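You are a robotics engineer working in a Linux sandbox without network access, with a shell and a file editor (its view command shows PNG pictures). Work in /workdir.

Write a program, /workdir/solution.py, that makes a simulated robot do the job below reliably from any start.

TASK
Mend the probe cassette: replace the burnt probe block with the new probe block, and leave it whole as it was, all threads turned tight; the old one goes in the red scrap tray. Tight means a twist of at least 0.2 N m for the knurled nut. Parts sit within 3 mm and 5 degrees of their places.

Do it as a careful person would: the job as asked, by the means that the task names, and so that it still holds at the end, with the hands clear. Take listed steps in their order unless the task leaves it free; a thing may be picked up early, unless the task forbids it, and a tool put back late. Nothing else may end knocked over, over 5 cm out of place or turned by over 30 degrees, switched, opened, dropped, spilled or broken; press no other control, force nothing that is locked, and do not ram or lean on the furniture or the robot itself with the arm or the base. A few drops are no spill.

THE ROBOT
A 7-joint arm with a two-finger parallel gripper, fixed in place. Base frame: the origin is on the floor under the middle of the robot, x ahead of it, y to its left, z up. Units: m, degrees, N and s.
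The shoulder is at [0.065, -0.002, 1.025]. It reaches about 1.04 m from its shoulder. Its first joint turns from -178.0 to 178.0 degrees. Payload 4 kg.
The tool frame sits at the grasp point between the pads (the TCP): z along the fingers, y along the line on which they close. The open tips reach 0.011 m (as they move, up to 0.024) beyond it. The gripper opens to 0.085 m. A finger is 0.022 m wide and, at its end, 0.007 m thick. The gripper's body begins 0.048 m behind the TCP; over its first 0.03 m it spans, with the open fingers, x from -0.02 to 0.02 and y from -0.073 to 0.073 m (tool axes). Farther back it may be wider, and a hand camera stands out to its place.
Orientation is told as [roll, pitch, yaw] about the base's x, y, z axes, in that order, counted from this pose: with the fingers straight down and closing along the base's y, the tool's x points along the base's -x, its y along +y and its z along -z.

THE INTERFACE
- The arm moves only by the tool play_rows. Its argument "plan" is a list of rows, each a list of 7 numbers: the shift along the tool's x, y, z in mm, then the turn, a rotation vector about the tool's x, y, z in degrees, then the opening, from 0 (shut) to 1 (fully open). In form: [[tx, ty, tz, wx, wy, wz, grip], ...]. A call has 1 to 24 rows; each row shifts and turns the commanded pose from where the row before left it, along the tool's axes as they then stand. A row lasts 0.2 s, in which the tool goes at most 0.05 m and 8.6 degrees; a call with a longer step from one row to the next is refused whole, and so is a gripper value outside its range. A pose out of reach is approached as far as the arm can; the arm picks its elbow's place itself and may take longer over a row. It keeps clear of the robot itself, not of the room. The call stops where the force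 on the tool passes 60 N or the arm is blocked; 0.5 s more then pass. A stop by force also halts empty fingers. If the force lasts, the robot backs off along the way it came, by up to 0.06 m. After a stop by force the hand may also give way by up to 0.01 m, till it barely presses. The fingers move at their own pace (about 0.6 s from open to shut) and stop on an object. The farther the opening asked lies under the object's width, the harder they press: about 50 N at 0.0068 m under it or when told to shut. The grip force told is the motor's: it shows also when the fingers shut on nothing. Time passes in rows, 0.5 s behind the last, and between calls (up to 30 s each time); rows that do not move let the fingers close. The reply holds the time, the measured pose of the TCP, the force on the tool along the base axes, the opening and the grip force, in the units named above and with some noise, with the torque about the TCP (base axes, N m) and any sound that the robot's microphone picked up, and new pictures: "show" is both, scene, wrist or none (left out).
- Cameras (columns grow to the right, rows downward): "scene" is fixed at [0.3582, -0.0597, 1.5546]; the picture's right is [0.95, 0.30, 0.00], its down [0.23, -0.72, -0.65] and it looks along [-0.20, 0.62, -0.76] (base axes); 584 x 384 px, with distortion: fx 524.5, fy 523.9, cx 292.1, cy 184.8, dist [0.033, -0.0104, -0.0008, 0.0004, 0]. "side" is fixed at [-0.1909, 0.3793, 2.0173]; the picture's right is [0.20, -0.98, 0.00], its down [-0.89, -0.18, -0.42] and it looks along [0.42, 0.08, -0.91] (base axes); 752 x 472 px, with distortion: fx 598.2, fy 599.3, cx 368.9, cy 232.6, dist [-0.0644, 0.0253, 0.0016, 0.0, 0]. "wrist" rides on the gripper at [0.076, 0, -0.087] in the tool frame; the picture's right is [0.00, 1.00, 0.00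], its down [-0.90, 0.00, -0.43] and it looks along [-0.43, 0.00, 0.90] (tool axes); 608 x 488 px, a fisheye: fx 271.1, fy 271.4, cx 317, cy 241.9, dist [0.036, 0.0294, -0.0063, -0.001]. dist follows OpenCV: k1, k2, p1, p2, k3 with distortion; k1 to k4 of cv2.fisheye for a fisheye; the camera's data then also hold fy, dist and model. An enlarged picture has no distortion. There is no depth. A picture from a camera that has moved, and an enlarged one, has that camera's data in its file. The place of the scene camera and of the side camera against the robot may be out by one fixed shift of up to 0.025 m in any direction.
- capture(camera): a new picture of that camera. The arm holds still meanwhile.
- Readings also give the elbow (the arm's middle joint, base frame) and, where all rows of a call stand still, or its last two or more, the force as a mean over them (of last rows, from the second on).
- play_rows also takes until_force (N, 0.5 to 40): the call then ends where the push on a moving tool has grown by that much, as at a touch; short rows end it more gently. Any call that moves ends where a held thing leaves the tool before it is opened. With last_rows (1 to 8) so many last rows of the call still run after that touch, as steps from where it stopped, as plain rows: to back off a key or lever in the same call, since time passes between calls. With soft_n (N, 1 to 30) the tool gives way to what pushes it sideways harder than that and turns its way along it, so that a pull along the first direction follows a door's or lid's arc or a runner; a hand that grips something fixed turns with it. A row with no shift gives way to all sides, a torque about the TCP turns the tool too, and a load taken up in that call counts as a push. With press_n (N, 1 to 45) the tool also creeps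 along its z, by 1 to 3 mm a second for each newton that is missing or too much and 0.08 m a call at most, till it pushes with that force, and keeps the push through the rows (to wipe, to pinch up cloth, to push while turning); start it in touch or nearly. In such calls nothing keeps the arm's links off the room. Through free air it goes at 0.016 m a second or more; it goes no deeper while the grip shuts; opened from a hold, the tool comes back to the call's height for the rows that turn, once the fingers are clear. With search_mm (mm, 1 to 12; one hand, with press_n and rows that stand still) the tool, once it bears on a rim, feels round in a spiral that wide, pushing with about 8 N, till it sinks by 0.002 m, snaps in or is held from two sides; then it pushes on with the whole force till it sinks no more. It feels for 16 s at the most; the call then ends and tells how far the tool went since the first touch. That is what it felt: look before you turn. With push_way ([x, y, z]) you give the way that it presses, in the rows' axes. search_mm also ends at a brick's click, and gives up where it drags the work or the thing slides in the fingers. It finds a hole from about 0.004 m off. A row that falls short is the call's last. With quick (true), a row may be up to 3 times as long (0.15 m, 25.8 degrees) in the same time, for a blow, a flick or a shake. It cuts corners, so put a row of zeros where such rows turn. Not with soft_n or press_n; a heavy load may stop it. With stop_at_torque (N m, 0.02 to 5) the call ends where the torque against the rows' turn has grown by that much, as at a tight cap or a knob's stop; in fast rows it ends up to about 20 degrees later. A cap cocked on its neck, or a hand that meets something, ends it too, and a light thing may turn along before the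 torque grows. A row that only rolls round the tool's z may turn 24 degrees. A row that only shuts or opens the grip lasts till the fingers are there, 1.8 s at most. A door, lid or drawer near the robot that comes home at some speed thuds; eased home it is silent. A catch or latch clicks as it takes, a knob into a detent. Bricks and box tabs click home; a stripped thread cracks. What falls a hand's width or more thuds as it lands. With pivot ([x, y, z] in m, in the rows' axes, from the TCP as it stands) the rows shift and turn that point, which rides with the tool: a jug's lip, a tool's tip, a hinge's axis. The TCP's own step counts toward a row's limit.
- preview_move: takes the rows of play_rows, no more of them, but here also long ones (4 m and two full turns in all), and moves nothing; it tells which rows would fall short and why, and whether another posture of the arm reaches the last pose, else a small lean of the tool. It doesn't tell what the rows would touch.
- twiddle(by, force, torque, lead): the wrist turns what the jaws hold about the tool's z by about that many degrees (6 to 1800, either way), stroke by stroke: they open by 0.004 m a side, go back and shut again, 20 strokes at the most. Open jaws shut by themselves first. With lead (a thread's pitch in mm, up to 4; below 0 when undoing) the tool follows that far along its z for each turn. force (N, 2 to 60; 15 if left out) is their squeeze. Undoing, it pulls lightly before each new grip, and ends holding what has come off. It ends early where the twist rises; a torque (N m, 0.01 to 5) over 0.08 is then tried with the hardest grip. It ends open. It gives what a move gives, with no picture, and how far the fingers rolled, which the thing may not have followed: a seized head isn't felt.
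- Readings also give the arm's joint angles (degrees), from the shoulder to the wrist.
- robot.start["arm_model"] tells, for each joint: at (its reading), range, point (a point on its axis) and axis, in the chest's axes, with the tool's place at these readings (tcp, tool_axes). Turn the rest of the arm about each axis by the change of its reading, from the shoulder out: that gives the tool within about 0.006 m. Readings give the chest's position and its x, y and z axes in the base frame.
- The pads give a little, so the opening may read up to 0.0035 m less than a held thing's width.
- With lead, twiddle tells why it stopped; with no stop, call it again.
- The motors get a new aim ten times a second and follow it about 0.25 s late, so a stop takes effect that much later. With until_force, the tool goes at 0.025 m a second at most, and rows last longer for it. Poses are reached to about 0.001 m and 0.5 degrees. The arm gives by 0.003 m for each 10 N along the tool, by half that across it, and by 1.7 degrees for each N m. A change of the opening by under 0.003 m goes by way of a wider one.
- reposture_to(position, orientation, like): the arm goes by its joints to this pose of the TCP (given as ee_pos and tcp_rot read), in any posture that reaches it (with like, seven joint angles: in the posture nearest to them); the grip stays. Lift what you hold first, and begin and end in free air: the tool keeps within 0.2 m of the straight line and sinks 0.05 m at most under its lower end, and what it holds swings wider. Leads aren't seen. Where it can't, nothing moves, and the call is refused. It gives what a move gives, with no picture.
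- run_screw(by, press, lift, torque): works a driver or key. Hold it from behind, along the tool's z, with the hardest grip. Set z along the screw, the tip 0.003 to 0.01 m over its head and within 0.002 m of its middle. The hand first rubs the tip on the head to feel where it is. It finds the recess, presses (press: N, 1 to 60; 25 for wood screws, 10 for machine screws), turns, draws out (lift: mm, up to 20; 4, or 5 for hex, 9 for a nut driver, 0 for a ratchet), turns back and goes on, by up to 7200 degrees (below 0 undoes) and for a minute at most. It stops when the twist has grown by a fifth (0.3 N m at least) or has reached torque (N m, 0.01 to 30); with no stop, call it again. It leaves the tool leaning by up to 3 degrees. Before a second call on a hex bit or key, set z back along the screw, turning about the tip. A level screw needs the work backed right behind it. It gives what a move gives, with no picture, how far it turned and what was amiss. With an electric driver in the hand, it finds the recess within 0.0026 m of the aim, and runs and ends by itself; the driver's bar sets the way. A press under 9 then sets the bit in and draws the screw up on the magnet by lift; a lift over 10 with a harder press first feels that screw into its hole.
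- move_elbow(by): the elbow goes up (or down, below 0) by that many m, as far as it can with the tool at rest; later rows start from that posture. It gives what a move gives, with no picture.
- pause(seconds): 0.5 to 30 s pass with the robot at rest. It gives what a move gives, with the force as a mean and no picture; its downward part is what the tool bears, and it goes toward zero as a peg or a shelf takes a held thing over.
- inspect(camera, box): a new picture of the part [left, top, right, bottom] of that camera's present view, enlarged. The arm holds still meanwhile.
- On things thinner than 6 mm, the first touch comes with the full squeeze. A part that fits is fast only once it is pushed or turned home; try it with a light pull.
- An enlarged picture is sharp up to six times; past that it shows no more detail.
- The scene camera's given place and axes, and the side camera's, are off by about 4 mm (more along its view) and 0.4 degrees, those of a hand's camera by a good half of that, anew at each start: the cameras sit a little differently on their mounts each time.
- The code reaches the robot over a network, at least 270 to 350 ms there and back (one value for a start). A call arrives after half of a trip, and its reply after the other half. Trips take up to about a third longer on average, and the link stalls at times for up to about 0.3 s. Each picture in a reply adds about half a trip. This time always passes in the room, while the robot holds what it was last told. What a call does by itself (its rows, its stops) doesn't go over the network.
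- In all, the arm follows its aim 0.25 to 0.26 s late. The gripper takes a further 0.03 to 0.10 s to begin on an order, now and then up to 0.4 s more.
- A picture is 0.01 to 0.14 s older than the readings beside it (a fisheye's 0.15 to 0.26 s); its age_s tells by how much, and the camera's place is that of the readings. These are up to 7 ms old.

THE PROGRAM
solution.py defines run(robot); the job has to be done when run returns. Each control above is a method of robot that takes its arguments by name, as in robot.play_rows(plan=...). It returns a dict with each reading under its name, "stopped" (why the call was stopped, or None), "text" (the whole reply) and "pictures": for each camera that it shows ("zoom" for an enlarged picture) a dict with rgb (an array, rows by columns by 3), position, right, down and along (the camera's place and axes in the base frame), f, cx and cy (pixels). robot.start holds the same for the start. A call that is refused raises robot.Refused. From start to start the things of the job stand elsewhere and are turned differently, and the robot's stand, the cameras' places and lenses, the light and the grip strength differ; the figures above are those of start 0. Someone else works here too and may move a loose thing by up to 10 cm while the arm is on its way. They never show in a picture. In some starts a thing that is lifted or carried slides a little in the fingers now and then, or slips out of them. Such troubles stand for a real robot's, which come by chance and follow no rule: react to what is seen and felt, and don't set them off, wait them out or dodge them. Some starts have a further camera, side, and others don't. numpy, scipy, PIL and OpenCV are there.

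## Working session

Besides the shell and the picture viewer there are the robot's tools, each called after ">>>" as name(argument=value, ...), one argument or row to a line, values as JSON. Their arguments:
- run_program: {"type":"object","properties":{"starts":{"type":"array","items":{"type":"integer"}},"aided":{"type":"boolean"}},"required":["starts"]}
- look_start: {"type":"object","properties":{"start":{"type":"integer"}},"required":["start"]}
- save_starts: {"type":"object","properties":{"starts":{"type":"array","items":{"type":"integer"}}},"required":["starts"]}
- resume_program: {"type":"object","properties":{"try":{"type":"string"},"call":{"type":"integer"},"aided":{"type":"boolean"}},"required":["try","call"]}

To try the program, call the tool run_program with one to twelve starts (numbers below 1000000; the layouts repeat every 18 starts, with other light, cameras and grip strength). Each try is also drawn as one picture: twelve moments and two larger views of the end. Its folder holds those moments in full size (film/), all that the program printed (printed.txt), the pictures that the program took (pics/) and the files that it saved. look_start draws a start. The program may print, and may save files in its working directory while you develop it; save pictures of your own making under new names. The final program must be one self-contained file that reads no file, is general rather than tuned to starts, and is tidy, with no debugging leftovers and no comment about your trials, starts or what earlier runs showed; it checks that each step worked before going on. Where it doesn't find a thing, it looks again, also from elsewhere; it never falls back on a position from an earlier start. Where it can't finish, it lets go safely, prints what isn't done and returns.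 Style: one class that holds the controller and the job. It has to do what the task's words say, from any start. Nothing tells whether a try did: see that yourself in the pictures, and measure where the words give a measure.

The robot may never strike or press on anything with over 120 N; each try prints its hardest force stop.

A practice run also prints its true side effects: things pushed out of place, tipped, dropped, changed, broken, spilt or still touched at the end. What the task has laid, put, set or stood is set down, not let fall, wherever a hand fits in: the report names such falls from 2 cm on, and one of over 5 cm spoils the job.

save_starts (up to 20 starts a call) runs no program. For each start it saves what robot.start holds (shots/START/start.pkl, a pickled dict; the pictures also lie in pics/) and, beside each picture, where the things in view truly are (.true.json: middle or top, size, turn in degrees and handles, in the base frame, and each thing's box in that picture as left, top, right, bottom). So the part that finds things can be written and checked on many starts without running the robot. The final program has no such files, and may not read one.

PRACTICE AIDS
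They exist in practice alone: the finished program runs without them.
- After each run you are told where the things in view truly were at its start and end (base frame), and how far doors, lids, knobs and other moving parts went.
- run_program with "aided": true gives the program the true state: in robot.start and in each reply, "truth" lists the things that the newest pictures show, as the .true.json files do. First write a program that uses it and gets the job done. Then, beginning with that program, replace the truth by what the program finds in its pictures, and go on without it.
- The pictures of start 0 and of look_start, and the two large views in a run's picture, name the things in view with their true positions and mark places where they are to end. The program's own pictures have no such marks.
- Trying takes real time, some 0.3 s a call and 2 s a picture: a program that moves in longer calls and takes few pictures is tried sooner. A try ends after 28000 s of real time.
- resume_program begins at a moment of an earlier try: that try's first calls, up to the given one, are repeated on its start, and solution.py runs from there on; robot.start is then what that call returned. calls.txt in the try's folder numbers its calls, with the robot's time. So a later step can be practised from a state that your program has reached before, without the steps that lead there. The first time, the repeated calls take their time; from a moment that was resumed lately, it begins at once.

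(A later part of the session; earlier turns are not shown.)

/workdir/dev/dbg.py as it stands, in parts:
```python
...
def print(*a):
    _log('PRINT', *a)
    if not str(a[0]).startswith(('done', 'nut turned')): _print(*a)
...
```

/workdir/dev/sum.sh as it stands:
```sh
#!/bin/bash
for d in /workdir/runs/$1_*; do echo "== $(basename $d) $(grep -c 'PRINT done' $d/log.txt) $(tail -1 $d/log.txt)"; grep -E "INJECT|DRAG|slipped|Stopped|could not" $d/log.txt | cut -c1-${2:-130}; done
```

>>> run_program(
  starts=[1,3,5,7,9,11,13,14,15,16,17,2],
  aided=true,
)

```text
start 1: the program ran to its end; ended at 1234 s after 630 calls; force stops 0; side effects: none; picture: runs/019_start1/film.png
truly, at the start (base frame, m): probe block middle [0.206, 0.554, 0.775], turned -45.0 degrees; probe block middle [0.257, 0.503, 0.775], turned -45.0 degrees; new probe block middle [0.251, 0.651, 0.761], turned -9.0 degrees; retainer plate middle [0.232, 0.529, 0.782], turned -45.0 degrees; guide plate middle [0.232, 0.529, 0.793], turned -45.0 degrees; knurled nut middle [0.18, 0.581, 0.799], turned -45.0 degrees; knurled nut middle [0.284, 0.477, 0.799], turned -45.0 degrees; burnt probe block middle [0.232, 0.529, 0.775], turned -45.0 degrees; red scrap tray top [0.444, 0.444, 0.744], turned -45.0 degrees; scrap tray middle [0.444, 0.444, 0.752], turned -45.0 degrees; power relay middle [0.674, 0.2, 0.757], turned -55.0 degrees
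truly, at the end (base frame, m): probe block middle [0.206, 0.554, 0.775], turned -45.0 degrees; probe block middle [0.257, 0.503, 0.775], turned -45.0 degrees; new probe block middle [0.232, 0.529, 0.775], turned -46.0 degrees; retainer plate middle [0.232, 0.529, 0.782], turned -45.0 degrees; guide plate middle [0.231, 0.529, 0.793], turned -45.0 degrees; knurled nut middle [0.18, 0.581, 0.799], turned 147.0 degrees; knurled nut middle [0.284, 0.477, 0.799], turned 171.0 degrees; burnt probe block middle [0.445, 0.447, 0.765], turned -135.0 degrees; red scrap tray top [0.444, 0.444, 0.744], turned -45.0 degrees; scrap tray middle [0.444, 0.444, 0.752], turned -45.0 degrees; leaflet middle [0.444, 0.735, 0.873], turned -51.0 degrees; power relay middle [0.674, 0.2, 0.757], turned -55.0 degrees; power relay middle [0.723, 0.25, 0.757], turned -50.0 degrees; relay kit tray middle [0.759, 0.221, 0.746], turned -45.0 degrees; relay guard middle [0.81, 0.272, 0.76], turned -43.0 degrees
the new probe block slipped out of the fingers
the retainer plate slipped out of the fingers
the guide plate slipped out of the fingers

start 3: the program ran to its end; ended at 444 s after 195 calls; force stops 0; side effects: none; picture: runs/019_start3/film.png
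truly, at the start (base frame, m): probe block middle [0.348, 0.554, 0.775], turned -45.0 degrees; probe block middle [0.399, 0.503, 0.775], turned -45.0 degrees; new probe block middle [0.355, 0.773, 0.761], turned 143.0 degrees; retainer plate middle [0.373, 0.529, 0.782], turned -45.0 degrees; guide plate middle [0.373, 0.529, 0.793], turned -45.0 degrees; knurled nut middle [0.321, 0.581, 0.799], turned -45.0 degrees; knurled nut middle [0.426, 0.477, 0.799], turned -45.0 degrees; burnt probe block middle [0.373, 0.529, 0.775], turned -45.0 degrees; red scrap tray top [0.585, 0.444, 0.744], turned -45.0 degrees
truly, at the end (base frame, m): probe block middle [0.348, 0.555, 0.775], turned -45.0 degrees; probe block middle [0.399, 0.504, 0.775], turned -45.0 degrees; new probe block middle [0.355, 0.773, 0.761], turned 143.0 degrees; retainer plate middle [0.349, 0.505, 0.776], turned -48.0 degrees; guide plate middle [0.286, 0.442, 0.747], turned -45.0 degrees; knurled nut middle [0.205, 0.568, 0.749], turned -134.0 degrees; knurled nut middle [0.477, 0.377, 0.749], turned 165.0 degrees; burnt probe block middle [0.374, 0.529, 0.775], turned -45.0 degrees; red scrap tray top [0.585, 0.444, 0.744], turned -45.0 degrees; scrap tray middle [0.585, 0.444, 0.752], turned -45.0 degrees; leaflet middle [0.598, 0.761, 0.873], turned -39.0 degrees
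the retainer plate slipped out of the fingers
Stopped: the retainer plate cannot be gripped as it lies. Not done: take the retainer plate off; tell the burnt block; put the burnt block in the tray; seat the new block; put the retainer plate back; put the guide plate back; tighten the first nut; tighten the second nut; check the whole.

start 5: the program ran to its end; ended at 511 s after 242 calls; force stops 0; side effects: none; picture: runs/019_start5/film.png
truly, at the start (base frame, m): probe block middle [0.206, 0.554, 0.775], turned -45.0 degrees; probe block middle [0.257, 0.503, 0.775], turned -45.0 degrees; new probe block middle [0.243, 0.72, 0.761], turned -170.0 degrees; retainer plate middle [0.232, 0.529, 0.782], turned -45.0 degrees; guide plate middle [0.232, 0.529, 0.793], turned -45.0 degrees; knurled nut middle [0.18, 0.581, 0.799], turned -45.0 degrees; knurled nut middle [0.284, 0.477, 0.799], turned -45.0 degrees; burnt probe block middle [0.232, 0.529, 0.775], turned -45.0 degrees; red scrap tray top [0.444, 0.444, 0.744], turned -45.0 degrees
truly, at the end (base frame, m): probe block middle [0.206, 0.554, 0.775], turned -45.0 degrees; probe block middle [0.257, 0.504, 0.775], turned -45.0 degrees; new probe block middle [0.243, 0.72, 0.761], turned -170.0 degrees; retainer plate middle [0.32, 0.585, 0.744], turned -45.0 degrees; guide plate middle [0.141, 0.441, 0.747], turned -45.0 degrees; knurled nut middle [0.08, 0.601, 0.749], turned 75.0 degrees; knurled nut middle [0.336, 0.377, 0.749], turned -165.0 degrees; burnt probe block middle [0.446, 0.445, 0.765], turned -135.0 degrees; red scrap tray top [0.444, 0.444, 0.744], turned -45.0 degrees; scrap tray middle [0.444, 0.444, 0.752], turned -45.0 degrees; leaflet middle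 [0.438, 0.728, 0.873], turned -45.0 degrees; power relay middle [0.674, 0.2, 0.757], turned -55.0 degrees; power relay middle [0.723, 0.25, 0.757], turned -50.0 degrees; relay kit tray middle [0.759, 0.221, 0.746], turned -45.0 degrees; relay guard middle [0.81, 0.272, 0.76], turned -43.0 degrees
Stopped: the new probe block cannot be gripped as it lies. Not done: seat the new block; put the retainer plate back; put the guide plate back; tighten the first nut; tighten the second nut; check the whole.

start 7: the program ran to its end; ended at 1215 s after 620 calls; force stops 0; side effects: none; picture: runs/019_start7/film.png
truly, at the start (base frame, m): probe block middle [0.348, 0.554, 0.775], turned -45.0 degrees; probe block middle [0.399, 0.503, 0.775], turned -45.0 degrees; new probe block middle [0.333, 0.481, 0.761], turned 141.0 degrees; retainer plate middle [0.373, 0.529, 0.782], turned -45.0 degrees; guide plate middle [0.373, 0.529, 0.793], turned -45.0 degrees; knurled nut middle [0.321, 0.581, 0.799], turned -45.0 degrees; knurled nut middle [0.426, 0.477, 0.799], turned -45.0 degrees; burnt probe block middle [0.373, 0.529, 0.775], turned -45.0 degrees; red scrap tray top [0.585, 0.444, 0.744], turned -45.0 degrees
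truly, at the end (base frame, m): probe block middle [0.348, 0.554, 0.775], turned -45.0 degrees; probe block middle [0.399, 0.504, 0.775], turned -45.0 degrees; new probe block middle [0.373, 0.529, 0.775], turned 135.0 degrees; retainer plate middle [0.373, 0.53, 0.782], turned -45.0 degrees; guide plate middle [0.373, 0.529, 0.793], turned -45.0 degrees; knurled nut middle [0.321, 0.581, 0.799], turned 179.0 degrees; knurled nut middle [0.426, 0.477, 0.799], turned 149.0 degrees; burnt probe block middle [0.586, 0.446, 0.765], turned -135.0 degrees; red scrap tray top [0.585, 0.444, 0.744], turned -45.0 degrees; scrap tray middle [0.585, 0.444, 0.752], turned -45.0 degrees; leaflet middle [0.58, 0.724, 0.873], turned -51.0 degrees; power relay middle [0.815, 0.2, 0.757], turned -55.0 degrees; power relay middle [0.865, 0.25, 0.757], turned -50.0 degrees; relay kit tray middle [0.9, 0.221, 0.746], turned -45.0 degrees; relay guard middle [0.951, 0.272, 0.76], turned -43.0 degrees
the retainer plate slipped out of the fingers
the guide plate slipped out of the fingers

start 9: the program ran to its end; ended at 1350 s after 672 calls; force stops 0; side effects: none; picture: runs/019_start9/film.png
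truly, at the start (base frame, m): probe block middle [0.348, 0.625, 0.775], turned -45.0 degrees; probe block middle [0.399, 0.574, 0.775], turned -45.0 degrees; new probe block middle [0.235, 0.549, 0.761], turned -95.0 degrees; retainer plate middle [0.373, 0.6, 0.782], turned -45.0 degrees; guide plate middle [0.373, 0.6, 0.793], turned -45.0 degrees; knurled nut middle [0.321, 0.652, 0.799], turned -45.0 degrees; knurled nut middle [0.426, 0.547, 0.799], turned -45.0 degrees; burnt probe block middle [0.373, 0.6, 0.775], turned -45.0 degrees; red scrap tray top [0.585, 0.515, 0.744], turned -45.0 degrees
truly, at the end (base frame, m): probe block middle [0.348, 0.625, 0.775], turned -45.0 degrees; probe block middle [0.399, 0.574, 0.775], turned -45.0 degrees; new probe block middle [0.373, 0.6, 0.775], turned -45.0 degrees; retainer plate middle [0.372, 0.6, 0.782], turned -45.0 degrees; guide plate middle [0.372, 0.599, 0.793], turned -45.0 degrees; knurled nut middle [0.321, 0.652, 0.799], turned 176.0 degrees; knurled nut middle [0.426, 0.547, 0.799], turned -153.0 degrees; burnt probe block middle [0.573, 0.502, 0.765], turned -135.0 degrees; red scrap tray top [0.585, 0.515, 0.744], turned -45.0 degrees; scrap tray middle [0.585, 0.515, 0.752], turned -45.0 degrees; power relay middle [0.815, 0.271, 0.757], turned -55.0 degrees; leaflet middle [0.581, 0.804, 0.873], turned -52.0 degrees; power relay middle [0.865, 0.32, 0.757], turned -50.0 degrees; relay kit tray middle [0.9, 0.292, 0.746], turned -45.0 degrees; relay guard middle [0.951, 0.343, 0.76], turned -43.0 degrees
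the knurled nut slipped out of the fingers
the new probe block slipped out of the fingers
the retainer plate slipped out of the fingers

start 11: the program ran to its end; ended at 1218 s after 636 calls; force stops 0; side effects: none; picture: runs/019_start11/film.png
truly, at the start (base frame, m): probe block middle [0.488, 0.096, 0.775], turned -90.0 degrees; probe block middle [0.488, 0.024, 0.775], turned -90.0 degrees; new probe block middle [0.628, 0.099, 0.761], turned -76.0 degrees; retainer plate middle [0.488, 0.06, 0.782], turned -90.0 degrees; guide plate middle [0.488, 0.06, 0.793], turned -90.0 degrees; knurled nut middle [0.488, 0.134, 0.799], turned -90.0 degrees; knurled nut middle [0.488, -0.014, 0.799], turned -90.0 degrees; burnt probe block middle [0.488, 0.06, 0.775], turned -90.0 degrees; red scrap tray top [0.578, -0.15, 0.744], turned -90.0 degrees; power relay middle [0.568, -0.485, 0.757], turned -100.0 degrees; scrap tray middle [0.578, -0.15, 0.752], turned -90.0 degrees
truly, at the end (base frame, m): probe block middle [0.488, 0.096, 0.775], turned -90.0 degrees; probe block middle [0.488, 0.024, 0.775], turned -90.0 degrees; new probe block middle [0.488, 0.06, 0.775], turned -90.0 degrees; retainer plate middle [0.489, 0.059, 0.782], turned -90.0 degrees; guide plate middle [0.489, 0.061, 0.793], turned -90.0 degrees; knurled nut middle [0.488, 0.134, 0.799], turned 134.0 degrees; knurled nut middle [0.488, -0.014, 0.799], turned 5.0 degrees; burnt probe block middle [0.593, -0.128, 0.76], turned -161.0 degrees; red scrap tray top [0.578, -0.149, 0.744], turned -90.0 degrees; scrap tray middle [0.578, -0.149, 0.752], turned -90.0 degrees; leaflet middle [0.804, 0.061, 0.873], turned -96.0 degrees; power relay middle [0.568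, -0.485, 0.757], turned -100.0 degrees; power relay middle [0.638, -0.485, 0.757], turned -95.0 degrees; relay kit tray middle [0.643, -0.53, 0.746], turned -90.0 degrees; relay guard middle [0.715, -0.53, 0.76], turned -88.0 degrees
the guide plate slipped out of the fingers
the burnt probe block slipped out of the fingers
the burnt probe block slipped out of the fingers
the new probe block slipped out of the fingers

start 13: the program ran to its end; ended at 1124 s after 573 calls; force stops 0; side effects: none; picture: runs/019_start13/film.png
truly, at the start (base frame, m): probe block middle [0.488, 0.246, 0.775], turned -90.0 degrees; probe block middle [0.488, 0.174, 0.775], turned -90.0 degrees; new probe block middle [0.41, 0.466, 0.761], turned 13.0 degrees; retainer plate middle [0.488, 0.21, 0.782], turned -90.0 degrees; guide plate middle [0.488, 0.21, 0.793], turned -90.0 degrees; knurled nut middle [0.488, 0.284, 0.799], turned -90.0 degrees; knurled nut middle [0.488, 0.136, 0.799], turned -90.0 degrees; burnt probe block middle [0.488, 0.21, 0.775], turned -90.0 degrees; red scrap tray top [0.578, 0.0, 0.744], turned -90.0 degrees; scrap tray middle [0.578, 0.0, 0.752], turned -90.0 degrees
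truly, at the end (base frame, m): probe block middle [0.488, 0.246, 0.775], turned -90.0 degrees; probe block middle [0.488, 0.174, 0.775], turned -90.0 degrees; new probe block middle [0.488, 0.21, 0.775], turned 91.0 degrees; retainer plate middle [0.488, 0.21, 0.782], turned -90.0 degrees; guide plate middle [0.488, 0.21, 0.793], turned -90.0 degrees; knurled nut middle [0.488, 0.284, 0.799], turned -19.0 degrees; knurled nut middle [0.488, 0.136, 0.799], turned 12.0 degrees; burnt probe block middle [0.574, 0.002, 0.765], turned -179.0 degrees; red scrap tray top [0.578, 0.0, 0.744], turned -90.0 degrees; scrap tray middle [0.578, 0.0, 0.752], turned -90.0 degrees; leaflet middle [0.822, 0.21, 0.873], turned -98.0 degrees; power relay middle [0.568, -0.335, 0.757], turned -100.0 degrees; power relay middle [0.638, -0.335, 0.757], turned -95.0 degrees; relay kit tray middle [0.643, -0.38, 0.746], turned -90.0 degrees; relay guard middle [0.715, -0.38, 0.76], turned -88.0 degrees
the guide plate slipped out of the fingers
the burnt probe block slipped out of the fingers
the new probe block slipped out of the fingers

start 14: the program ran to its end; ended at 1166 s after 579 calls; force stops 0; side effects: none; picture: runs/019_start14/film.png
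truly, at the start (base frame, m): probe block middle [0.277, 0.625, 0.775], turned -45.0 degrees; probe block middle [0.328, 0.574, 0.775], turned -45.0 degrees; new probe block middle [0.401, 0.453, 0.761], turned 131.0 degrees; retainer plate middle [0.303, 0.6, 0.782], turned -45.0 degrees; guide plate middle [0.303, 0.6, 0.793], turned -45.0 degrees; knurled nut middle [0.25, 0.652, 0.799], turned -45.0 degrees; knurled nut middle [0.355, 0.547, 0.799], turned -45.0 degrees; burnt probe block middle [0.303, 0.6, 0.775], turned -45.0 degrees; red scrap tray top [0.515, 0.515, 0.744], turned -45.0 degrees
truly, at the end (base frame, m): probe block middle [0.277, 0.625, 0.775], turned -45.0 degrees; probe block middle [0.328, 0.574, 0.775], turned -45.0 degrees; new probe block middle [0.303, 0.6, 0.775], turned 135.0 degrees; retainer plate middle [0.303, 0.6, 0.782], turned -45.0 degrees; guide plate middle [0.302, 0.6, 0.793], turned -45.0 degrees; knurled nut middle [0.25, 0.652, 0.799], turned 175.0 degrees; knurled nut middle [0.355, 0.547, 0.799], turned -155.0 degrees; burnt probe block middle [0.501, 0.523, 0.765], turned -137.0 degrees; red scrap tray top [0.515, 0.515, 0.744], turned -45.0 degrees; scrap tray middle [0.515, 0.515, 0.752], turned -45.0 degrees; leaflet middle [0.538, 0.831, 0.873], turned -49.0 degrees; power relay middle [0.745, 0.271, 0.757], turned -55.0 degrees; power relay middle [0.794, 0.32, 0.757], turned -50.0 degrees; relay kit tray middle [0.829, 0.292, 0.746], turned -45.0 degrees; relay guard middle [0.88, 0.343, 0.76], turned -43.0 degrees
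the knurled nut slipped out of the fingers
the burnt probe block slipped out of the fingers
the retainer plate slipped out of the fingers
the retainer plate slipped out of the fingers

start 15: the program ran to its end; ended at 1169 s after 598 calls; force stops 0; side effects: none; picture: runs/019_start15/film.png
truly, at the start (base frame, m): probe block middle [0.313, 0.59, 0.775], turned -45.0 degrees; probe block middle [0.363, 0.539, 0.775], turned -45.0 degrees; new probe block middle [0.234, 0.559, 0.761], turned 180.0 degrees; retainer plate middle [0.338, 0.564, 0.782], turned -45.0 degrees; guide plate middle [0.338, 0.564, 0.793], turned -45.0 degrees; knurled nut middle [0.286, 0.617, 0.799], turned -45.0 degrees; knurled nut middle [0.39, 0.512, 0.799], turned -45.0 degrees; burnt probe block middle [0.338, 0.564, 0.775], turned -45.0 degrees; red scrap tray top [0.55, 0.479, 0.744], turned -45.0 degrees
truly, at the end (base frame, m): probe block middle [0.312, 0.59, 0.775], turned -45.0 degrees; probe block middle [0.363, 0.539, 0.775], turned -45.0 degrees; new probe block middle [0.337, 0.564, 0.775], turned 135.0 degrees; retainer plate middle [0.338, 0.564, 0.782], turned -45.0 degrees; guide plate middle [0.338, 0.565, 0.793], turned -45.0 degrees; knurled nut middle [0.286, 0.617, 0.799], turned 56.0 degrees; knurled nut middle [0.39, 0.512, 0.799], turned 148.0 degrees; burnt probe block middle [0.551, 0.479, 0.765], turned -45.0 degrees; red scrap tray top [0.55, 0.479, 0.744], turned -45.0 degrees; scrap tray middle [0.55, 0.479, 0.752], turned -45.0 degrees; power relay middle [0.78, 0.235, 0.757], turned -55.0 degrees; leaflet middle [0.573, 0.812, 0.873], turned -41.0 degrees; power relay middle [0.829, 0.285, 0.757], turned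 -50.0 degrees; relay kit tray middle [0.865, 0.257, 0.746], turned -45.0 degrees; relay guard middle [0.916, 0.308, 0.76], turned -43.0 degrees
the burnt probe block slipped out of the fingers

start 16: the program ran to its end; ended at 553 s after 261 calls; force stops 0; side effects: none; picture: runs/019_start16/film.png
truly, at the start (base frame, m): probe block middle [0.313, 0.59, 0.775], turned -45.0 degrees; probe block middle [0.363, 0.539, 0.775], turned -45.0 degrees; new probe block middle [0.211, 0.762, 0.761], turned -50.0 degrees; retainer plate middle [0.338, 0.564, 0.782], turned -45.0 degrees; guide plate middle [0.338, 0.564, 0.793], turned -45.0 degrees; knurled nut middle [0.286, 0.617, 0.799], turned -45.0 degrees; knurled nut middle [0.39, 0.512, 0.799], turned -45.0 degrees; burnt probe block middle [0.338, 0.564, 0.775], turned -45.0 degrees; red scrap tray top [0.55, 0.479, 0.744], turned -45.0 degrees; scrap tray middle [0.55, 0.479, 0.752], turned -45.0 degrees
truly, at the end (base frame, m): probe block middle [0.313, 0.59, 0.775], turned -45.0 degrees; probe block middle [0.363, 0.539, 0.775], turned -45.0 degrees; new probe block middle [0.211, 0.762, 0.761], turned -50.0 degrees; retainer plate middle [0.072, 0.588, 0.744], turned -45.0 degrees; guide plate middle [0.266, 0.413, 0.747], turned -45.0 degrees; knurled nut middle [0.201, 0.539, 0.749], turned -135.0 degrees; knurled nut middle [0.442, 0.413, 0.749], turned -166.0 degrees; burnt probe block middle [0.551, 0.479, 0.765], turned -135.0 degrees; red scrap tray top [0.55, 0.479, 0.744], turned -45.0 degrees; scrap tray middle [0.55, 0.479, 0.752], turned -45.0 degrees; leaflet middle [0.536, 0.774, 0.873], turned -46.0 degrees; power relay middle [0.78, 0.235, 0.757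], turned -55.0 degrees; power relay middle [0.829, 0.285, 0.757], turned -50.0 degrees; relay kit tray middle [0.865, 0.257, 0.746], turned -45.0 degrees; relay guard middle [0.916, 0.308, 0.76], turned -43.0 degrees
the guide plate slipped out of the fingers
Stopped: the new probe block cannot be gripped as it lies. Not done: seat the new block; put the retainer plate back; put the guide plate back; tighten the first nut; tighten the second nut; check the whole.

start 17: the program ran to its end; ended at 1636 s after 849 calls; force stops 1, the hardest at 60 N; side effects: none; picture: runs/019_start17/film.png
truly, at the start (base frame, m): probe block middle [0.277, 0.625, 0.775], turned -45.0 degrees; probe block middle [0.328, 0.574, 0.775], turned -45.0 degrees; new probe block middle [0.073, 0.544, 0.761], turned 106.0 degrees; retainer plate middle [0.303, 0.6, 0.782], turned -45.0 degrees; guide plate middle [0.303, 0.6, 0.793], turned -45.0 degrees; knurled nut middle [0.25, 0.652, 0.799], turned -45.0 degrees; knurled nut middle [0.355, 0.547, 0.799], turned -45.0 degrees; burnt probe block middle [0.303, 0.6, 0.775], turned -45.0 degrees; red scrap tray top [0.515, 0.515, 0.744], turned -45.0 degrees; scrap tray middle [0.515, 0.515, 0.752], turned -45.0 degrees
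truly, at the end (base frame, m): probe block middle [0.277, 0.625, 0.775], turned -45.0 degrees; probe block middle [0.328, 0.574, 0.775], turned -45.0 degrees; new probe block middle [0.303, 0.6, 0.775], turned 135.0 degrees; retainer plate middle [0.303, 0.6, 0.782], turned -45.0 degrees; guide plate middle [0.302, 0.6, 0.793], turned -45.0 degrees; knurled nut middle [0.25, 0.652, 0.799], turned 57.0 degrees; knurled nut middle [0.355, 0.547, 0.799], turned 55.0 degrees; burnt probe block middle [0.515, 0.515, 0.765], turned -135.0 degrees; red scrap tray top [0.515, 0.515, 0.744], turned -45.0 degrees; scrap tray middle [0.515, 0.515, 0.752], turned -45.0 degrees; leaflet middle [0.513, 0.812, 0.873], turned -52.0 degrees; power relay middle [0.745, 0.271, 0.757], turned -55.0 degrees; power relay middle [0.794, 0.32, 0.757], turned -50.0 degrees; relay kit tray middle [0.829, 0.292, 0.746], turned -45.0 degrees; relay guard middle [0.88, 0.343, 0.76], turned -43.0 degrees
the retainer plate slipped out of the fingers
the guide plate slipped out of the fingers

start 2: the program ran to its end; ended at 518 s after 236 calls; force stops 0; side effects: none; picture: runs/019_start2/film.png
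truly, at the start (base frame, m): probe block middle [0.277, 0.625, 0.775], turned -45.0 degrees; probe block middle [0.328, 0.574, 0.775], turned -45.0 degrees; new probe block middle [0.129, 0.638, 0.761], turned -113.0 degrees; retainer plate middle [0.303, 0.6, 0.782], turned -45.0 degrees; guide plate middle [0.303, 0.6, 0.793], turned -45.0 degrees; knurled nut middle [0.25, 0.652, 0.799], turned -45.0 degrees; knurled nut middle [0.355, 0.547, 0.799], turned -45.0 degrees; burnt probe block middle [0.303, 0.6, 0.775], turned -45.0 degrees; red scrap tray top [0.515, 0.515, 0.744], turned -45.0 degrees
truly, at the end (base frame, m): probe block middle [0.277, 0.625, 0.775], turned -45.0 degrees; probe block middle [0.328, 0.574, 0.775], turned -45.0 degrees; new probe block middle [0.129, 0.638, 0.761], turned -113.0 degrees; retainer plate middle [0.085, 0.576, 0.744], turned -44.0 degrees; guide plate middle [0.275, 0.469, 0.747], turned -44.0 degrees; knurled nut middle [0.184, 0.576, 0.749], turned -134.0 degrees; knurled nut middle [0.407, 0.447, 0.749], turned -164.0 degrees; burnt probe block middle [0.467, 0.563, 0.761], turned -107.0 degrees; red scrap tray top [0.524, 0.508, 0.744], turned -45.0 degrees; scrap tray middle [0.524, 0.508, 0.752], turned -45.0 degrees; leaflet middle [0.501, 0.789, 0.873], turned -45.0 degrees; power relay middle [0.745, 0.271, 0.757], turned -55.0 degrees; power relay middle [0.794, 0.32, 0.757], turned -50.0 degrees
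the guide plate slipped out of the fingers
the burnt probe block slipped out of the fingers
Stopped: the burnt probe block cannot be gripped as it lies. Not done: put the burnt block in the tray; seat the new block; put the retainer plate back; put the guide plate back; tighten the first nut; tighten the second nut; check the whole.
```

```bash
cd /workdir; dev/sum.sh 019 | grep -v slipped; for s in 3 2; do echo "=== $s"; tail -14 runs/019_start$s/log.txt | cut -c1-220; done; echo == 17; grep -n -B14 -A8 "passe\|60 N\|blocked" runs/019_start17/log.txt | cut -c1-260 | head -60
```

```text
== 019_start1 13  1234.3 #630 END real 897
  508.2 #235 INJECT new probe block from [ 53. -92.  21.] 4/22
  634.1 #310 INJECT retainer plate from [140. 132.  32.] 13/44
  738.5 #375 INJECT guide plate from [-121.  118.   13.] 16/29
== 019_start11 13  1218.0 #636 END real 879
  359.3 #157 INJECT guide plate from [95. 85. 13.] 24/41
  504.9 #248 INJECT burnt probe block from [-165.  -90.   31.] 12/19
  548.7 #280 INJECT new probe block from [ -2. -71.  14.] 12/22
== 019_start13 13  1123.4 #573 END real 840
  366.5 #159 INJECT guide plate from [ 0. 31. 71.] 5/23
  493.8 #242 INJECT burnt probe block from [-194.  -90.   32.] 35/38
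  535.7 #270 INJECT new probe block from [155.  76.  21.] 14/44
== 019_start14 13  1166.2 #579 END real 831
  186.7 #76 INJECT knurled nut from [-106.   83.   14.] 16/20
  472.3 #214 INJECT burnt probe block from [-172.  -88.   31.] 32/38
  582.5 #286 INJECT retainer plate from [ 65. 121.  34.] 14/36
== 019_start15 13  1169.1 #598 END real 818
  482.7 #229 INJECT burnt probe block from [-48. -75.  29.] 16/38
== 019_start16 7   552.5 #261 END real 406
  372.5 #156 INJECT guide plate from [-2. 31. 70.] 5/26
  549.5 #259 PRINT Stopped: the new probe block cannot be gripped as it lies. Not done: seat the new block; put the retainer plate
== 019_start17 13  1636.1 #849 END real 1132
  642.9 #300 INJECT retainer plate from [-78.  67.  34.] 31/52
  905.2 #462 INJECT guide plate from [-234.   53.   26.] 13/56
== 019_start2 6   517.9 #236 END real 385
  385.5 #156 INJECT guide plate from [-73. 110.  14.] 24/26
  498.6 #223 INJECT burnt probe block from [-126.  -83.   31.] 26/38
  513.9 #234 PRINT Stopped: the burnt probe block cannot be gripped as it lies. Not done: put the burnt block in the tray; seat th
== 019_start3 4   443.5 #195 END real 336
  423.2 #182 INJECT retainer plate from [ 1. 15. 70.] 3/44
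  440.0 #193 PRINT Stopped: the retainer plate cannot be gripped as it lies. Not done: take the retainer plate off; tell the burnt
== 019_start5 7   510.5 #242 END real 395
  507.6 #240 PRINT Stopped: the new probe block cannot be gripped as it lies. Not done: seat the new block; put the retainer plate
== 019_start7 13  1214.3 #620 END real 854
  644.0 #321 INJECT retainer plate from [-212.   36.   34.] 13/51
  753.3 #387 INJECT guide plate from [ 10. 137.  25.] 4/25
== 019_start9 13  1350.0 #672 END real 933
  194.4 #79 INJECT knurled nut from [-114.   19.   30.] 9/20
  641.6 #308 INJECT new probe block from [-0. 69. 24.] 13/23
  779.9 #390 INJECT retainer plate from [53. 99. 34.] 22/41
=== 3
  418.8 #179   pick True width 0.0439 35.9
  420.3 #181   see ov29 retainer plate ok s 0.95 c 0.90 n 52 0.5s [373.4 530.3 812.1] yaw 135.2 tilt 0.0 centre [373.35 530.3  816.07] TRUE [373. 530. 817.] -45.0 1
  420.3 #181   load True tcp-in-part [-0.27  0.12 23.08] z [  0.09   0.   -57.3 ] y [  0.  -57.3  -0. ] centre [373.37 530.31 816.02]
  420.3 #181 GOAL retainer plate aside [93.3 568.9 739.4] yaw 135.3 tilt 0.0 rel [227.15 168.53] lean 0 twist 48 strain 0.2 0.0s
  423.2 #182 INJECT retainer plate from [ 1. 15. 70.] 3/44
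  426.9 #184 PRINT the retainer plate slipped out of the fingers
  426.9 #184   carry False 0.1s
  426.9 #184 SEEK retainer plate
  432.9 #189   see ov30 retainer plate ok s 0.50 c 0.55 n 519 2.5s [347.7 497.5 760.5] yaw -47.1 tilt 70.8 centre [344.84 494.95 761.86] TRUE [349. 505. 776.] -48.0 90
  432.9 #189      kept [347.7 497.5 760.5] yaw -47.1 tilt 70.8 centre [344.84 494.95 761.86]
  440.0 #192   see ov31 retainer plate ok s 0.98 c 0.97 n 11 0.2s [345.9 507.8 763.9] yaw -47.1 tilt 81.2 centre [343.02 505.16 764.5 ] TRUE [349. 505. 776.] -48.0 90
  440.0 #192      kept [345.9 507.8 763.9] yaw -47.1 tilt 81.2 centre [343.02 505.16 764.5 ]
  440.0 #193 PRINT Stopped: the retainer plate cannot be gripped as it lies. Not done: take the retainer plate off; tell the burnt block; put the burnt block in the tray; seat the new block; put the retainer plate back; 
  443.5 #195 END real 336
=== 2
  488.4 #219   pick True width 0.032 33.6
  489.9 #221   see ov32 burnt probe block ok s 0.81 c 0.68 n 52 0.5s [304.8 600.4 769.6] yaw 135.9 tilt 1.6 centre [304.27 600.31 791.06] TRUE [303. 601. 791.] -45.0 0
  489.9 #221   load True tcp-in-part [ 0.94  0.39 32.86] z [  0.63   0.   -57.3 ] y [ -0.  -57.3  -0. ] centre [304.27 600.31 791.06]
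  489.9 #221 GOAL burnt probe block in the scrap tray [514.8 514.9 744.1] yaw 45.2 tilt 0.0 rel [-210.3   -89.64] lean 1 twist -4 strain 0.1 0.0s
  498.6 #223 INJECT burnt probe block from [-126.  -83.   31.] 26/38
  502.3 #225 PRINT the burnt probe block slipped out of the fingers
  502.3 #225   carry False 0.1s
  502.3 #225 SEEK burnt probe block
  507.4 #230   see ov33 burnt probe block ok s 0.84 c 0.74 n 234 1.5s [467.4 561.9 739.8] yaw 72.8 tilt 1.4 centre [466.9  562.06 761.33] TRUE [467. 563. 761.] -107.0 0
  507.4 #230      kept [466.9 562.1 740.1] yaw 72.8 tilt 0.0 centre [466.88 562.1  761.62]
  513.9 #233   see ov34 burnt probe block ok s 0.88 c 0.74 n 11 0.2s [466.8 562.3 739.7] yaw 72.4 tilt 0.6 centre [467.01 562.09 761.23] TRUE [467. 563. 761.] -107.0 0
  513.9 #233      kept [467.1 562.1 740.1] yaw 72.4 tilt 0.0 centre [467.08 562.13 761.62]
  513.9 #234 PRINT Stopped: the burnt probe block cannot be gripped as it lies. Not done: put the burnt block in the tray; seat the new block; put the retainer plate back; put the guide plate back; tighten the first nut;
  517.9 #236 END real 385
== 17
372- 1107.1 #593   see ov92 knurled nut ok s 0.90 c 0.97 n 52 0.2s [470.0 287.9 754.7] yaw 179.4 tilt 1.3 centre [470.14 287.91 763.74] TRUE [471. 289. 764.] 44.0 1
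373- 1107.1 #593   load True tcp-in-part [ 0.34  0.04 28.96] z [ -0.73  -0.42 -57.29] y [-28.65  49.62   0.  ] centre [470.14 287.91 763.74]
374- 1107.1 #593 GOAL knurled nut in its place [354.7 547.3 796.0] yaw -135.1 tilt 0.0 rel [-74.   0.] lean 1 twist 13 strain 0.1 0.0s
375- 1122.8 #595    play 41 {'until_force': 10} tcp [353.2 547.3 840.4] F [0.0, 1.2, -0.9] Tz 0.0 w 0.0255 34.8  
376- 1122.8 #595   carry True 0.1s
377- 1123.9 #596    play 1 {'until_force': 4} tcp [354.1 547.3 836.8] F [0.2, -0.6, -0.9] Tz 0.01 w 0.0255 35.3  
378- 1125.3 #598   see ov93 knurled nut ok s 0.84 c 1.00 n 52 0.2s [354.3 547.4 807.0] yaw -134.9 tilt 2.6 centre [354.3  546.98 815.95] TRUE [354. 549. 817.] 90.0 1
379- 1125.3 #598   load True tcp-in-part [ 0.37 -0.01 28.92] z [ -0.72  -0.42 -57.29] y [-28.65  49.62  -0.  ] centre [354.37 547.54 817.28]
380- 1132.7 #603    play 15 {'until_force': 4} tcp [354.2 547.5 833.1] F [0.0, -0.6, 0.1] Tz -0.02 w 0.0255 34.7 STOP stopped in row 8: the force on the tool changed by as much as was asked; the commanded pose now lies on the row's line, as far along as the to
381- 1137.2 #604    play 0 {'press_n': 5, 'search_mm': 2, 'push_way': [-0.012217000835247169, -0.001745198111449739, 0.9999238466874081]} tcp [354.5 545.8 824.6] F [-0.6, 1.7, 0.9] Tz 0.02 w 0.0255 34.6 STOP stopped in row 4: it sank and bears again, or is hel
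382- 1137.2 #604   set_down True in its place off [ 0.65  0.97 -0.35]
383- 1142.0 #609   see ov94 knurled nut ok s 0.95 c 0.99 n 11 0.1s [354.7 547.6 796.5] yaw -135.0 tilt 2.9 centre [354.84 547.13 805.45] TRUE [355. 547. 805.] 90.0 0
384- 1142.0 #609      kept [354.9 547.2 796.9] yaw -135.2 tilt 0.0 centre [354.93 547.17 805.88]
385- 1152.3 #614    play 6 {'until_force': 4} tcp [353.6 547.2 819.3] F [-0.5, 0.4, -1.1] Tz 0.02 w 0.0353 0.0  
386: 1162.0 #618    play 11 {'press_n': 3} tcp [349.5 544.  814.4] F [-0.5, -1.5, 0.1] Tz -0.12 w 0.0252 28.7 STOP stopped in row 9: the force on the tool passed its limit at 60 N (the readings are from after the stop); the commanded pose is now the measured o
387- 1172.9 #621    play 11 {'stop_at_torque': 0.12} tcp [355.6 547.6 818.7] F [2.4, 0.7, 1.0] Tz -0.02 w 0.0251 32.2  
388- 1183.7 #625    play 11 {'stop_at_torque': 0.12} tcp [355.1 547.4 819.8] F [2.4, -0.2, 2.1] Tz -0.04 w 0.0255 36.6  
389- 1192.4 #627    play 11 {'stop_at_torque': 0.12} tcp [354.8 547.3 818.7] F [1.0, 0.3, 2.5] Tz 0.0 w 0.0252 36.1  
390- 1202.5 #630    play 11 {'stop_at_torque': 0.12} tcp [355.3 547.5 818.9] F [1.2, 3.2, 0.2] Tz 0.01 w 0.0257 35.7  
391- 1211.8 #632    play 11 {'stop_at_torque': 0.12} tcp [355.7 547.5 818.4] F [3.5, 3.8, 1.0] Tz 0.03 w 0.0254 36.0  
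392- 1222.0 #635    play 11 {'stop_at_torque': 0.12} tcp [355.7 547.7 818.9] F [2.3, 2.7, 1.3] Tz 0.05 w 0.0254 37.1  
393- 1231.9 #638    play 11 {'stop_at_torque': 0.12} tcp [355.  547.2 819.1] F [4.3, 0.4, 0.1] Tz 0.03 w 0.0253 35.8  
394- 1240.7 #640    play 11 {'stop_at_torque': 0.12} tcp [355.2 547.4 818.2] F [3.0, -0.6, 1.7] Tz 0.03 w 0.0255 36.6  
```

```bash
cd /workdir; grep -n -A3 "^ *61[4-9]\b\|^ *62[01]\b" runs/019_start17/calls.txt | cut -c1-400 | head -40; sed -n 386p runs/019_start17/log.txt; grep -h "press_n': 3" runs/01[5789]_*/log.txt | awk '{print $8,$9,$10,$11,$12,$13,$14,$15,$16,$17,$18,$19,$20,$21,$22}' | cut -c1-120 | head -70
```

```text
614:614 1152.3 s play_rows
615:615 1153.5 s play_rows
616:616 1154.5 s play_rows
617:617 1155.7 s play_rows
618:618 1162.0 s play_rows
619:619 1166.6 s play_rows
620:620 1167.9 s play_rows
621:621 1172.9 s play_rows
622-622 1177.1 s play_rows
623-623 1178.1 s play_rows
624-624 1179.1 s play_rows
 1162.0 #618    play 11 {'press_n': 3} tcp [349.5 544.  814.4] F [-0.5, -1.5, 0.1] Tz -0.12 w 0.0252 28.7 STOP stopped in row 9: the force on the tool passed its limit at 60 N (the readings are from after the stop); the commanded pose is now the measured one 
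[284.4 476.3 819.1] F [3.0, 1.4, 2.8] Tz 0.0 w 0.0247 48.9   
[180. 580.8 819. ] F [1.2, -2.2, 4.2] Tz 0.0 w 0.0247 48.7  
[284.5 476.5 818.5] F [0.4, -3.2, 2.8] Tz 0.03 w 0.0246 39.5   
[179.5 581.6 817.8] F [-1.5, -3.3, 2.5] Tz 0.05 w 0.0248 40.1   
[487.7 136. 818.2] F [2.3, -1.2, 2.7] Tz -0.03 w 0.0249 27.1   
[487.9 283.6 818.8] F [1.8, -2.1, 2.4] Tz -0.01 w 0.0248 27.3   
[355.4 547. 818.6] F [2.5, 0.3, 2.3] Tz -0.02 w 0.0249 32.5   
[250.7 651.4 818.2] F [1.7, -3.1, 2.7] Tz 0.01 w 0.0247 32.3   
[355. 547.4 818.8] F [-0.2, -0.9, 3.0] Tz 0.02 w 0.0247 39.2   
[250.5 651.7 818.6] F [2.0, -0.9, 3.3] Tz -0.01 w 0.0248 39.2   
[425.7 476. 819.1] F [-0.3, -0.5, 3.1] Tz -0.04 w 0.0245 38.1   
[320.8 581.6 818.8] F [-2.5, -0.6, 2.2] Tz 0.02 w 0.0248 38.4   
[425.7 547.5 819. ] F [0.4, 2.5, 2.4] Tz 0.0 w 0.0246 30.1  
[320.7 652.3 817.7] F [-2.0, 0.4, 3.3] Tz 0.03 w 0.0248 28.1   
[283.8 476.7 819.7] F [-2.2, 0.2, 2.3] Tz 0.06 w 0.0249 48.9   
[179.7 581.4 819.7] F [1.8, 1.5, 3.8] Tz 0.02 w 0.0246 48.7   
[284. 476.6 818.2] F [1.4, -3.2, 2.1] Tz 0.05 w 0.0246 34.5   
[179.9 580.7 818.6] F [1.8, -1.4, 3.6] Tz 0.01 w 0.0248 34.7   
[496.4 476.5 818.1] F [-0.9, -0.6, 2.6] Tz 0.02 w 0.025 38.2   
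[392. 581. 819.3] F [-1.3, -0.1, 3.2] Tz -0.03 w 0.0247 37.8   
[355.2 546.9 818.4] F [1.8, 1.2, 2.6] Tz 0.03 w 0.0249 38.9   
[250.8 651.3 818.4] F [0.8, 0.1, 2.2] Tz 0.04 w 0.0248 39.4   
[390.3 441.4 818.7] F [-1.4, -2.3, 2.8] Tz 0.03 w 0.025 32.4   
[285.9 545.5 819. ] F [1.6, 0.4, 3.0] Tz 0.0 w 0.0245 34.8  
[354.9 477. 818. ] F [0.1, -0.5, 2.1] Tz 0.0 w 0.0248 34.8  
[250.5 581.2 818.2] F [-0.1, -3.6, 2.4] Tz 0.03 w 0.0245 32.2   
[488.2 186. 819.6] F [-0.9, -0.2, 2.8] Tz -0.02 w 0.0248 50.6   
[488.3 333.4 819.3] F [-0.7, -2.2, 3.1] Tz 0.02 w 0.0247 50.7   
[284.6 476.5 818.7] F [1.2, 0.0, 2.4] Tz 0.04 w 0.025 40.1   
[180.1 580.7 818.3] F [2.1, 1.6, 0.9] Tz -0.06 w 0.025 40.4   
[487.9 -14.3 818.2] F [0.7, 0.8, 3.2] Tz -0.01 w 0.0247 44.5   
[488. 134.1 818.8] F [1.8, 1.2, 2.2] Tz -0.04 w 0.0247 44.4   
[488. 136.1 819.8] F [-0.6, 0.2, 3.6] Tz 0.01 w 0.0249 28.5   
[488. 284. 819.4] F [-1.2, -0.5, 2.8] Tz 0.04 w 0.0248 28.9   
[355. 547. 819.1] F [2.9, -0.2, 2.6] Tz 0.02 w 0.0248 50.7   
[251. 651.6 819.3] F [0.4, -0.1, 3.8] Tz 0.01 w 0.0247 50.2   
[390.1 512. 819.5] F [0.3, -1.4, 1.3] Tz 0.03 w 0.0249 39.5   
[285.6 616.7 819.5] F [0.0, -1.5, 3.1] Tz -0.05 w 0.0246 39.5   
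[349.5 544. 814.4] F [-0.5, -1.5, 0.1] Tz -0.12 w 0.0252 28.7 STOP stopped in
[250. 651.8 819.1] F [-0.3, -0.6, 2.6] Tz 0.03 w 0.0246 29.1   
[425.5 476.6 818.4] F [-0.9, -0.1, 2.4] Tz -0.06 w 0.0248 37.0   
[321. 581.4 818.7] F [0.7, 0.2, 2.6] Tz -0.01 w 0.0246 37.3   
[425.8 547.1 817.6] F [1.0, 3.6, 2.5] Tz 0.01 w 0.0247 29.9   
[321.1 651.8 818.6] F [-0.6, -0.8, 2.7] Tz 0.03 w 0.0248 29.8   
```

```bash
cd /workdir; cp solution.py dev/sol_019.py; cat > solution.py <<'E'
def run(robot):
    s = robot.start
    print(s['text'])
    g = 17.1 / 85
    plan = [[0,0,0,0,0,0,g]] + [[0,0,24/360,0,0,24,g]]*10 + [[0,0,0,0,0,0,g]]
    r = robot.play_rows(plan=plan, press_n=3, show='wrist')
    print(r['text'])
E
grep "stroke" runs/019_start17/log.txt | sed -n '1p;9,11p;18p' | cut -c1-200; grep -h "stroke" runs/018_start2/log.txt | sed -n '1p;12p' | cut -c1-200
```

```text
   94.6 #54   stroke [0.53 0.12 0.56] F [-2.4, -3.9, -1.9] w 0.0253 36.3 J [40.3, 66.0, -56.9, 61.4, 52.3, 75.8, 90.3]
  183.3 #77   stroke [0.23 0.02 1.22] F [0.8, 0.1, 0.3] w 0.025 35.9 J [39.7, 66.7, -60.2, 61.2, 54.9, 77.9, 88.8]
  227.8 #99   stroke [-0.08  0.01  1.22] F [0.4, 0.7, -2.0] w 0.025 36.1 J [59.6, 71.8, -55.4, 40.9, 51.8, 83.2, 86.9]
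  238.3 #101   stroke [-0.68  0.01  1.05] F [0.8, 3.3, -0.4] w 0.0251 36.0 J [60.7, 70.0, -48.9, 41.4, 45.9, 81.1, 88.5]
  316.6 #120   stroke [-0.28  0.21  0.88] F [-2.1, -0.9, 0.3] w 0.0254 36.1 J [61.8, 68.9, -44.7, 40.7, 41.7, 80.8, 90.5]
   94.7 #55   stroke [0.5  0.06 1.37] F [-0.7, -1.2, -0.8] w 0.025 39.5 J [40.6, 65.4, -55.2, 61.3, 50.4, 75.0, 91.3]
  249.9 #106   stroke [0.32 0.08 1.13] F [-0.4, 0.0, -0.7] w 0.0252 39.2 J [61.2, 69.8, -47.0, 40.6, 43.9, 81.2, 89.9]
```

>>> resume_program(
  try="019_start17",
  call=617,
  aided=true,
)

```text
start 17: the program ran to its end; ended at 1162 s after 1 calls; force stops 1, the hardest at 60 N; side effects: probe guide is still touched; probe nut is still touched; picture: runs/020_start17/film.png
truly, at the start (base frame, m): probe block middle [0.277, 0.625, 0.775], turned -45.0 degrees; probe block middle [0.328, 0.574, 0.775], turned -45.0 degrees; new probe block middle [0.073, 0.544, 0.761], turned 106.0 degrees; retainer plate middle [0.303, 0.6, 0.782], turned -45.0 degrees; guide plate middle [0.303, 0.6, 0.793], turned -45.0 degrees; knurled nut middle [0.25, 0.652, 0.799], turned -45.0 degrees; knurled nut middle [0.355, 0.547, 0.799], turned -45.0 degrees; burnt probe block middle [0.303, 0.6, 0.775], turned -45.0 degrees; red scrap tray top [0.515, 0.515, 0.744], turned -45.0 degrees; scrap tray middle [0.515, 0.515, 0.752], turned -45.0 degrees
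truly, at the end (base frame, m): probe block middle [0.277, 0.625, 0.775], turned -45.0 degrees; probe block middle [0.328, 0.574, 0.775], turned -45.0 degrees; new probe block middle [0.303, 0.6, 0.775], turned 135.0 degrees; retainer plate middle [0.303, 0.6, 0.782], turned -45.0 degrees; guide plate middle [0.302, 0.6, 0.793], turned -45.0 degrees; knurled nut middle [0.167, 0.576, 0.749], turned 105.0 degrees; knurled nut middle [0.355, 0.547, 0.805], turned -71.0 degrees; burnt probe block middle [0.515, 0.515, 0.765], turned -135.0 degrees; red scrap tray top [0.515, 0.515, 0.744], turned -45.0 degrees; scrap tray middle [0.515, 0.515, 0.752], turned -45.0 degrees; leaflet middle [0.513, 0.812, 0.873], turned -52.0 degrees
clock: 1155.7
ee_pos: [0.3546, 0.5468, 0.8202]
tcp_rot: [0.0, -0.3, 14.9]
force: [-0.6, -0.3, -0.1]
ft_torque: [0.04, 0.0, -0.01]
gripper_width: 0.0355
grip_force: 0.1
joint angles: [74.5, 55.8, 28.7, 63.9, 154.5, -66.0, -31.6]
elbow: [0.158, 0.3389, 1.2589]
joints allow a turn about the tool's z of: [160.0, -220.0]
chest position: [-0.0002, -0.0, 1.0249]
chest axes: [[1.0, 0.0, 0.0], [0.0, 1.0, 0.0], [0.0, 0.0, 1.0]]
clock: 1162.0
ee_pos: [0.3494, 0.5437, 0.8145]
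tcp_rot: [0.4, -1.7, -148.4]
force: [0.5, -1.3, 0.0]
ft_torque: [0.39, 0.05, -0.09]
gripper_width: 0.0252
grip_force: 29.1
joint angles: [89.3, 74.9, 82.7, 63.5, 107.2, -92.0, -175.0]
elbow: [0.0739, 0.4066, 1.1274]
out of reach, approached as far as the arm can: row 8 (row 8: joint 7 at its end (1 is at the shoulder); short by 0.0 m and 3.0 degrees)
joints allow a turn about the tool's z of: [0.0, -360.0]
chest position: [-0.0002, -0.0, 1.0249]
chest axes: [[1.0, 0.0001, 0.0], [-0.0001, 1.0, 0.0], [0.0, 0.0, 1.0]]
stops so far: 1, the hardest at 60 N
stopped in row 9: the force on the tool passed its limit at 60 N (the readings are from after the stop); the commanded pose is now the measured one
```

```bash
cd /workdir; grep -c reposture runs/01[5-9]_*/calls.txt | grep -v ":0"; grep reposture runs/019_start17/calls.txt; awk '$1>530 && $1<1110' runs/019_start17/log.txt | grep -E "GRIP|GOAL|SEEK|INJECT|done|carry|short|reach" | cut -c1-190
```

```text
runs/015_start17/calls.txt:1
  542.7 #250 GOAL new probe block in its place [302.4 599.6 754.0] yaw 134.9 tilt 0.0 rel [0. 0.] lean 0 twist -23 strain 0.1 0.0s
  556.6 #252   carry True 0.1s
  590.6 #266 PRINT done: seat the new block
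  590.6 #266 GRIP retainer plate -> in its place: w 22 open 36 cost 20.00 lean 0 twist 4 strain 0.0 0.1s
  605.5 #277 GRIP retainer plate -> in its place: w 44 open 58 cost 0.00 lean 0 twist -84 strain 0.5 0.0s
  633.6 #298 GOAL retainer plate in its place [302.4 599.6 778.0] yaw 134.9 tilt 0.0 rel [0. 0.] lean 0 twist -113 strain 0.9 0.0s
  642.9 #300 INJECT retainer plate from [-78.  67.  34.] 31/52
  646.6 #302   carry False 0.1s
  646.6 #302 SEEK retainer plate
  660.5 #311 GRIP retainer plate -> in its place: w 22 open 36 cost 20.00 lean 0 twist -16 strain 0.5 0.1s
  672.8 #320 GRIP retainer plate -> in its place: w 22 open 36 cost 20.00 lean 0 twist -17 strain 0.5 0.1s
  682.5 #328 GRIP retainer plate -> in its place: w 22 open 36 cost 20.00 lean 0 twist -17 strain 0.5 0.1s
  695.4 #339 GRIP retainer plate -> in its place: w 22 open 36 cost 20.00 lean 0 twist -16 strain 0.5 0.0s
  705.1 #347 GRIP retainer plate -> in its place: w 22 open 36 cost 20.00 lean 0 twist -16 strain 0.5 0.0s
  729.1 #365 GOAL retainer plate aside [406.5 287.5 740.0] yaw 134.9 tilt 0.0 rel [-294.5   146.79] lean 1 twist 7 strain 0.1 0.0s
  742.1 #367   carry True 0.0s
  753.3 #376 GRIP retainer plate -> in its place: w 44 open 58 cost 0.00 lean 0 twist -85 strain 0.5 0.0s
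  775.8 #392 GOAL retainer plate in its place [302.4 599.6 778.0] yaw 134.9 tilt 0.0 rel [0. 0.] lean 0 twist -113 strain 0.9 0.0s
  795.7 #395   carry True 0.1s
  815.2 #409 PRINT done: put the retainer plate back
  815.2 #409 GRIP guide plate -> in its place: w 5 open 19 cost 20.00 lean 0 twist 65 strain 0.3 0.0s
  843.6 #429 GOAL guide plate aside [502.5 335.5 740.0] yaw 134.9 tilt 0.0 rel [-328.34   44.93] lean 0 twist 95 strain 0.6 0.0s
  858.6 #431   carry True 0.1s
  870.4 #440 GRIP guide plate -> in its place: w 52 open 66 cost 0.00 lean 0 twist -83 strain 0.5 0.0s
  900.6 #461 GOAL guide plate in its place [302.4 599.6 786.0] yaw 134.9 tilt 0.0 rel [0. 0.] lean 0 twist -113 strain 0.9 0.0s
  905.2 #462 INJECT guide plate from [-234.   53.   26.] 13/56
  908.9 #464   carry False 0.1s
  908.9 #464 SEEK guide plate
  921.2 #473 GRIP guide plate -> in its place: w 52 open 66 cost 0.00 lean 0 twist -79 strain 3.5 0.0s
  943.4 #488 GOAL guide plate in its place [302.4 599.6 786.0] yaw 134.9 tilt 0.0 rel [0. 0.] lean 0 twist -113 strain 0.9 0.0s
  960.0 #490   carry True 0.1s
  978.1 #503 PRINT done: put the guide plate back
  978.1 #503 GRIP knurled nut -> in its place: w 25 open 39 cost 0.00 lean 0 twist -52 strain 2.6 0.1s
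  982.8 #507 SEEK knurled nut
  993.7 #515 GRIP knurled nut -> in its place: w 25 open 39 cost 0.45 lean 0 twist 8 strain 0.4 0.3s
 1019.1 #535 GOAL knurled nut aside [414.3 315.0 752.6] yaw -120.0 tilt 90.0 rel [-280.54  121.85] lean 0 twist -74 strain 0.4 0.0s
 1025.9 #536   carry True 0.0s
 1036.3 #545 GRIP knurled nut -> in its place: w 25 open 39 cost 1.50 lean 30 twist 105 strain 3.8 0.2s
 1063.4 #563 GOAL knurled nut aside [470.5 287.5 740.0] yaw 180.0 tilt 0.0 rel [-339.71  101.49] lean 60 twist 56 strain 6.2 0.0s
 1069.7 #564   carry True 0.0s
 1080.4 #573 GRIP knurled nut -> in its place: w 25 open 39 cost 0.00 lean 0 twist -6 strain 0.0 0.1s
 1107.1 #593 GOAL knurled nut in its place [354.7 547.3 796.0] yaw -135.1 tilt 0.0 rel [-74.   0.] lean 1 twist 13 strain 0.1 0.0s
```

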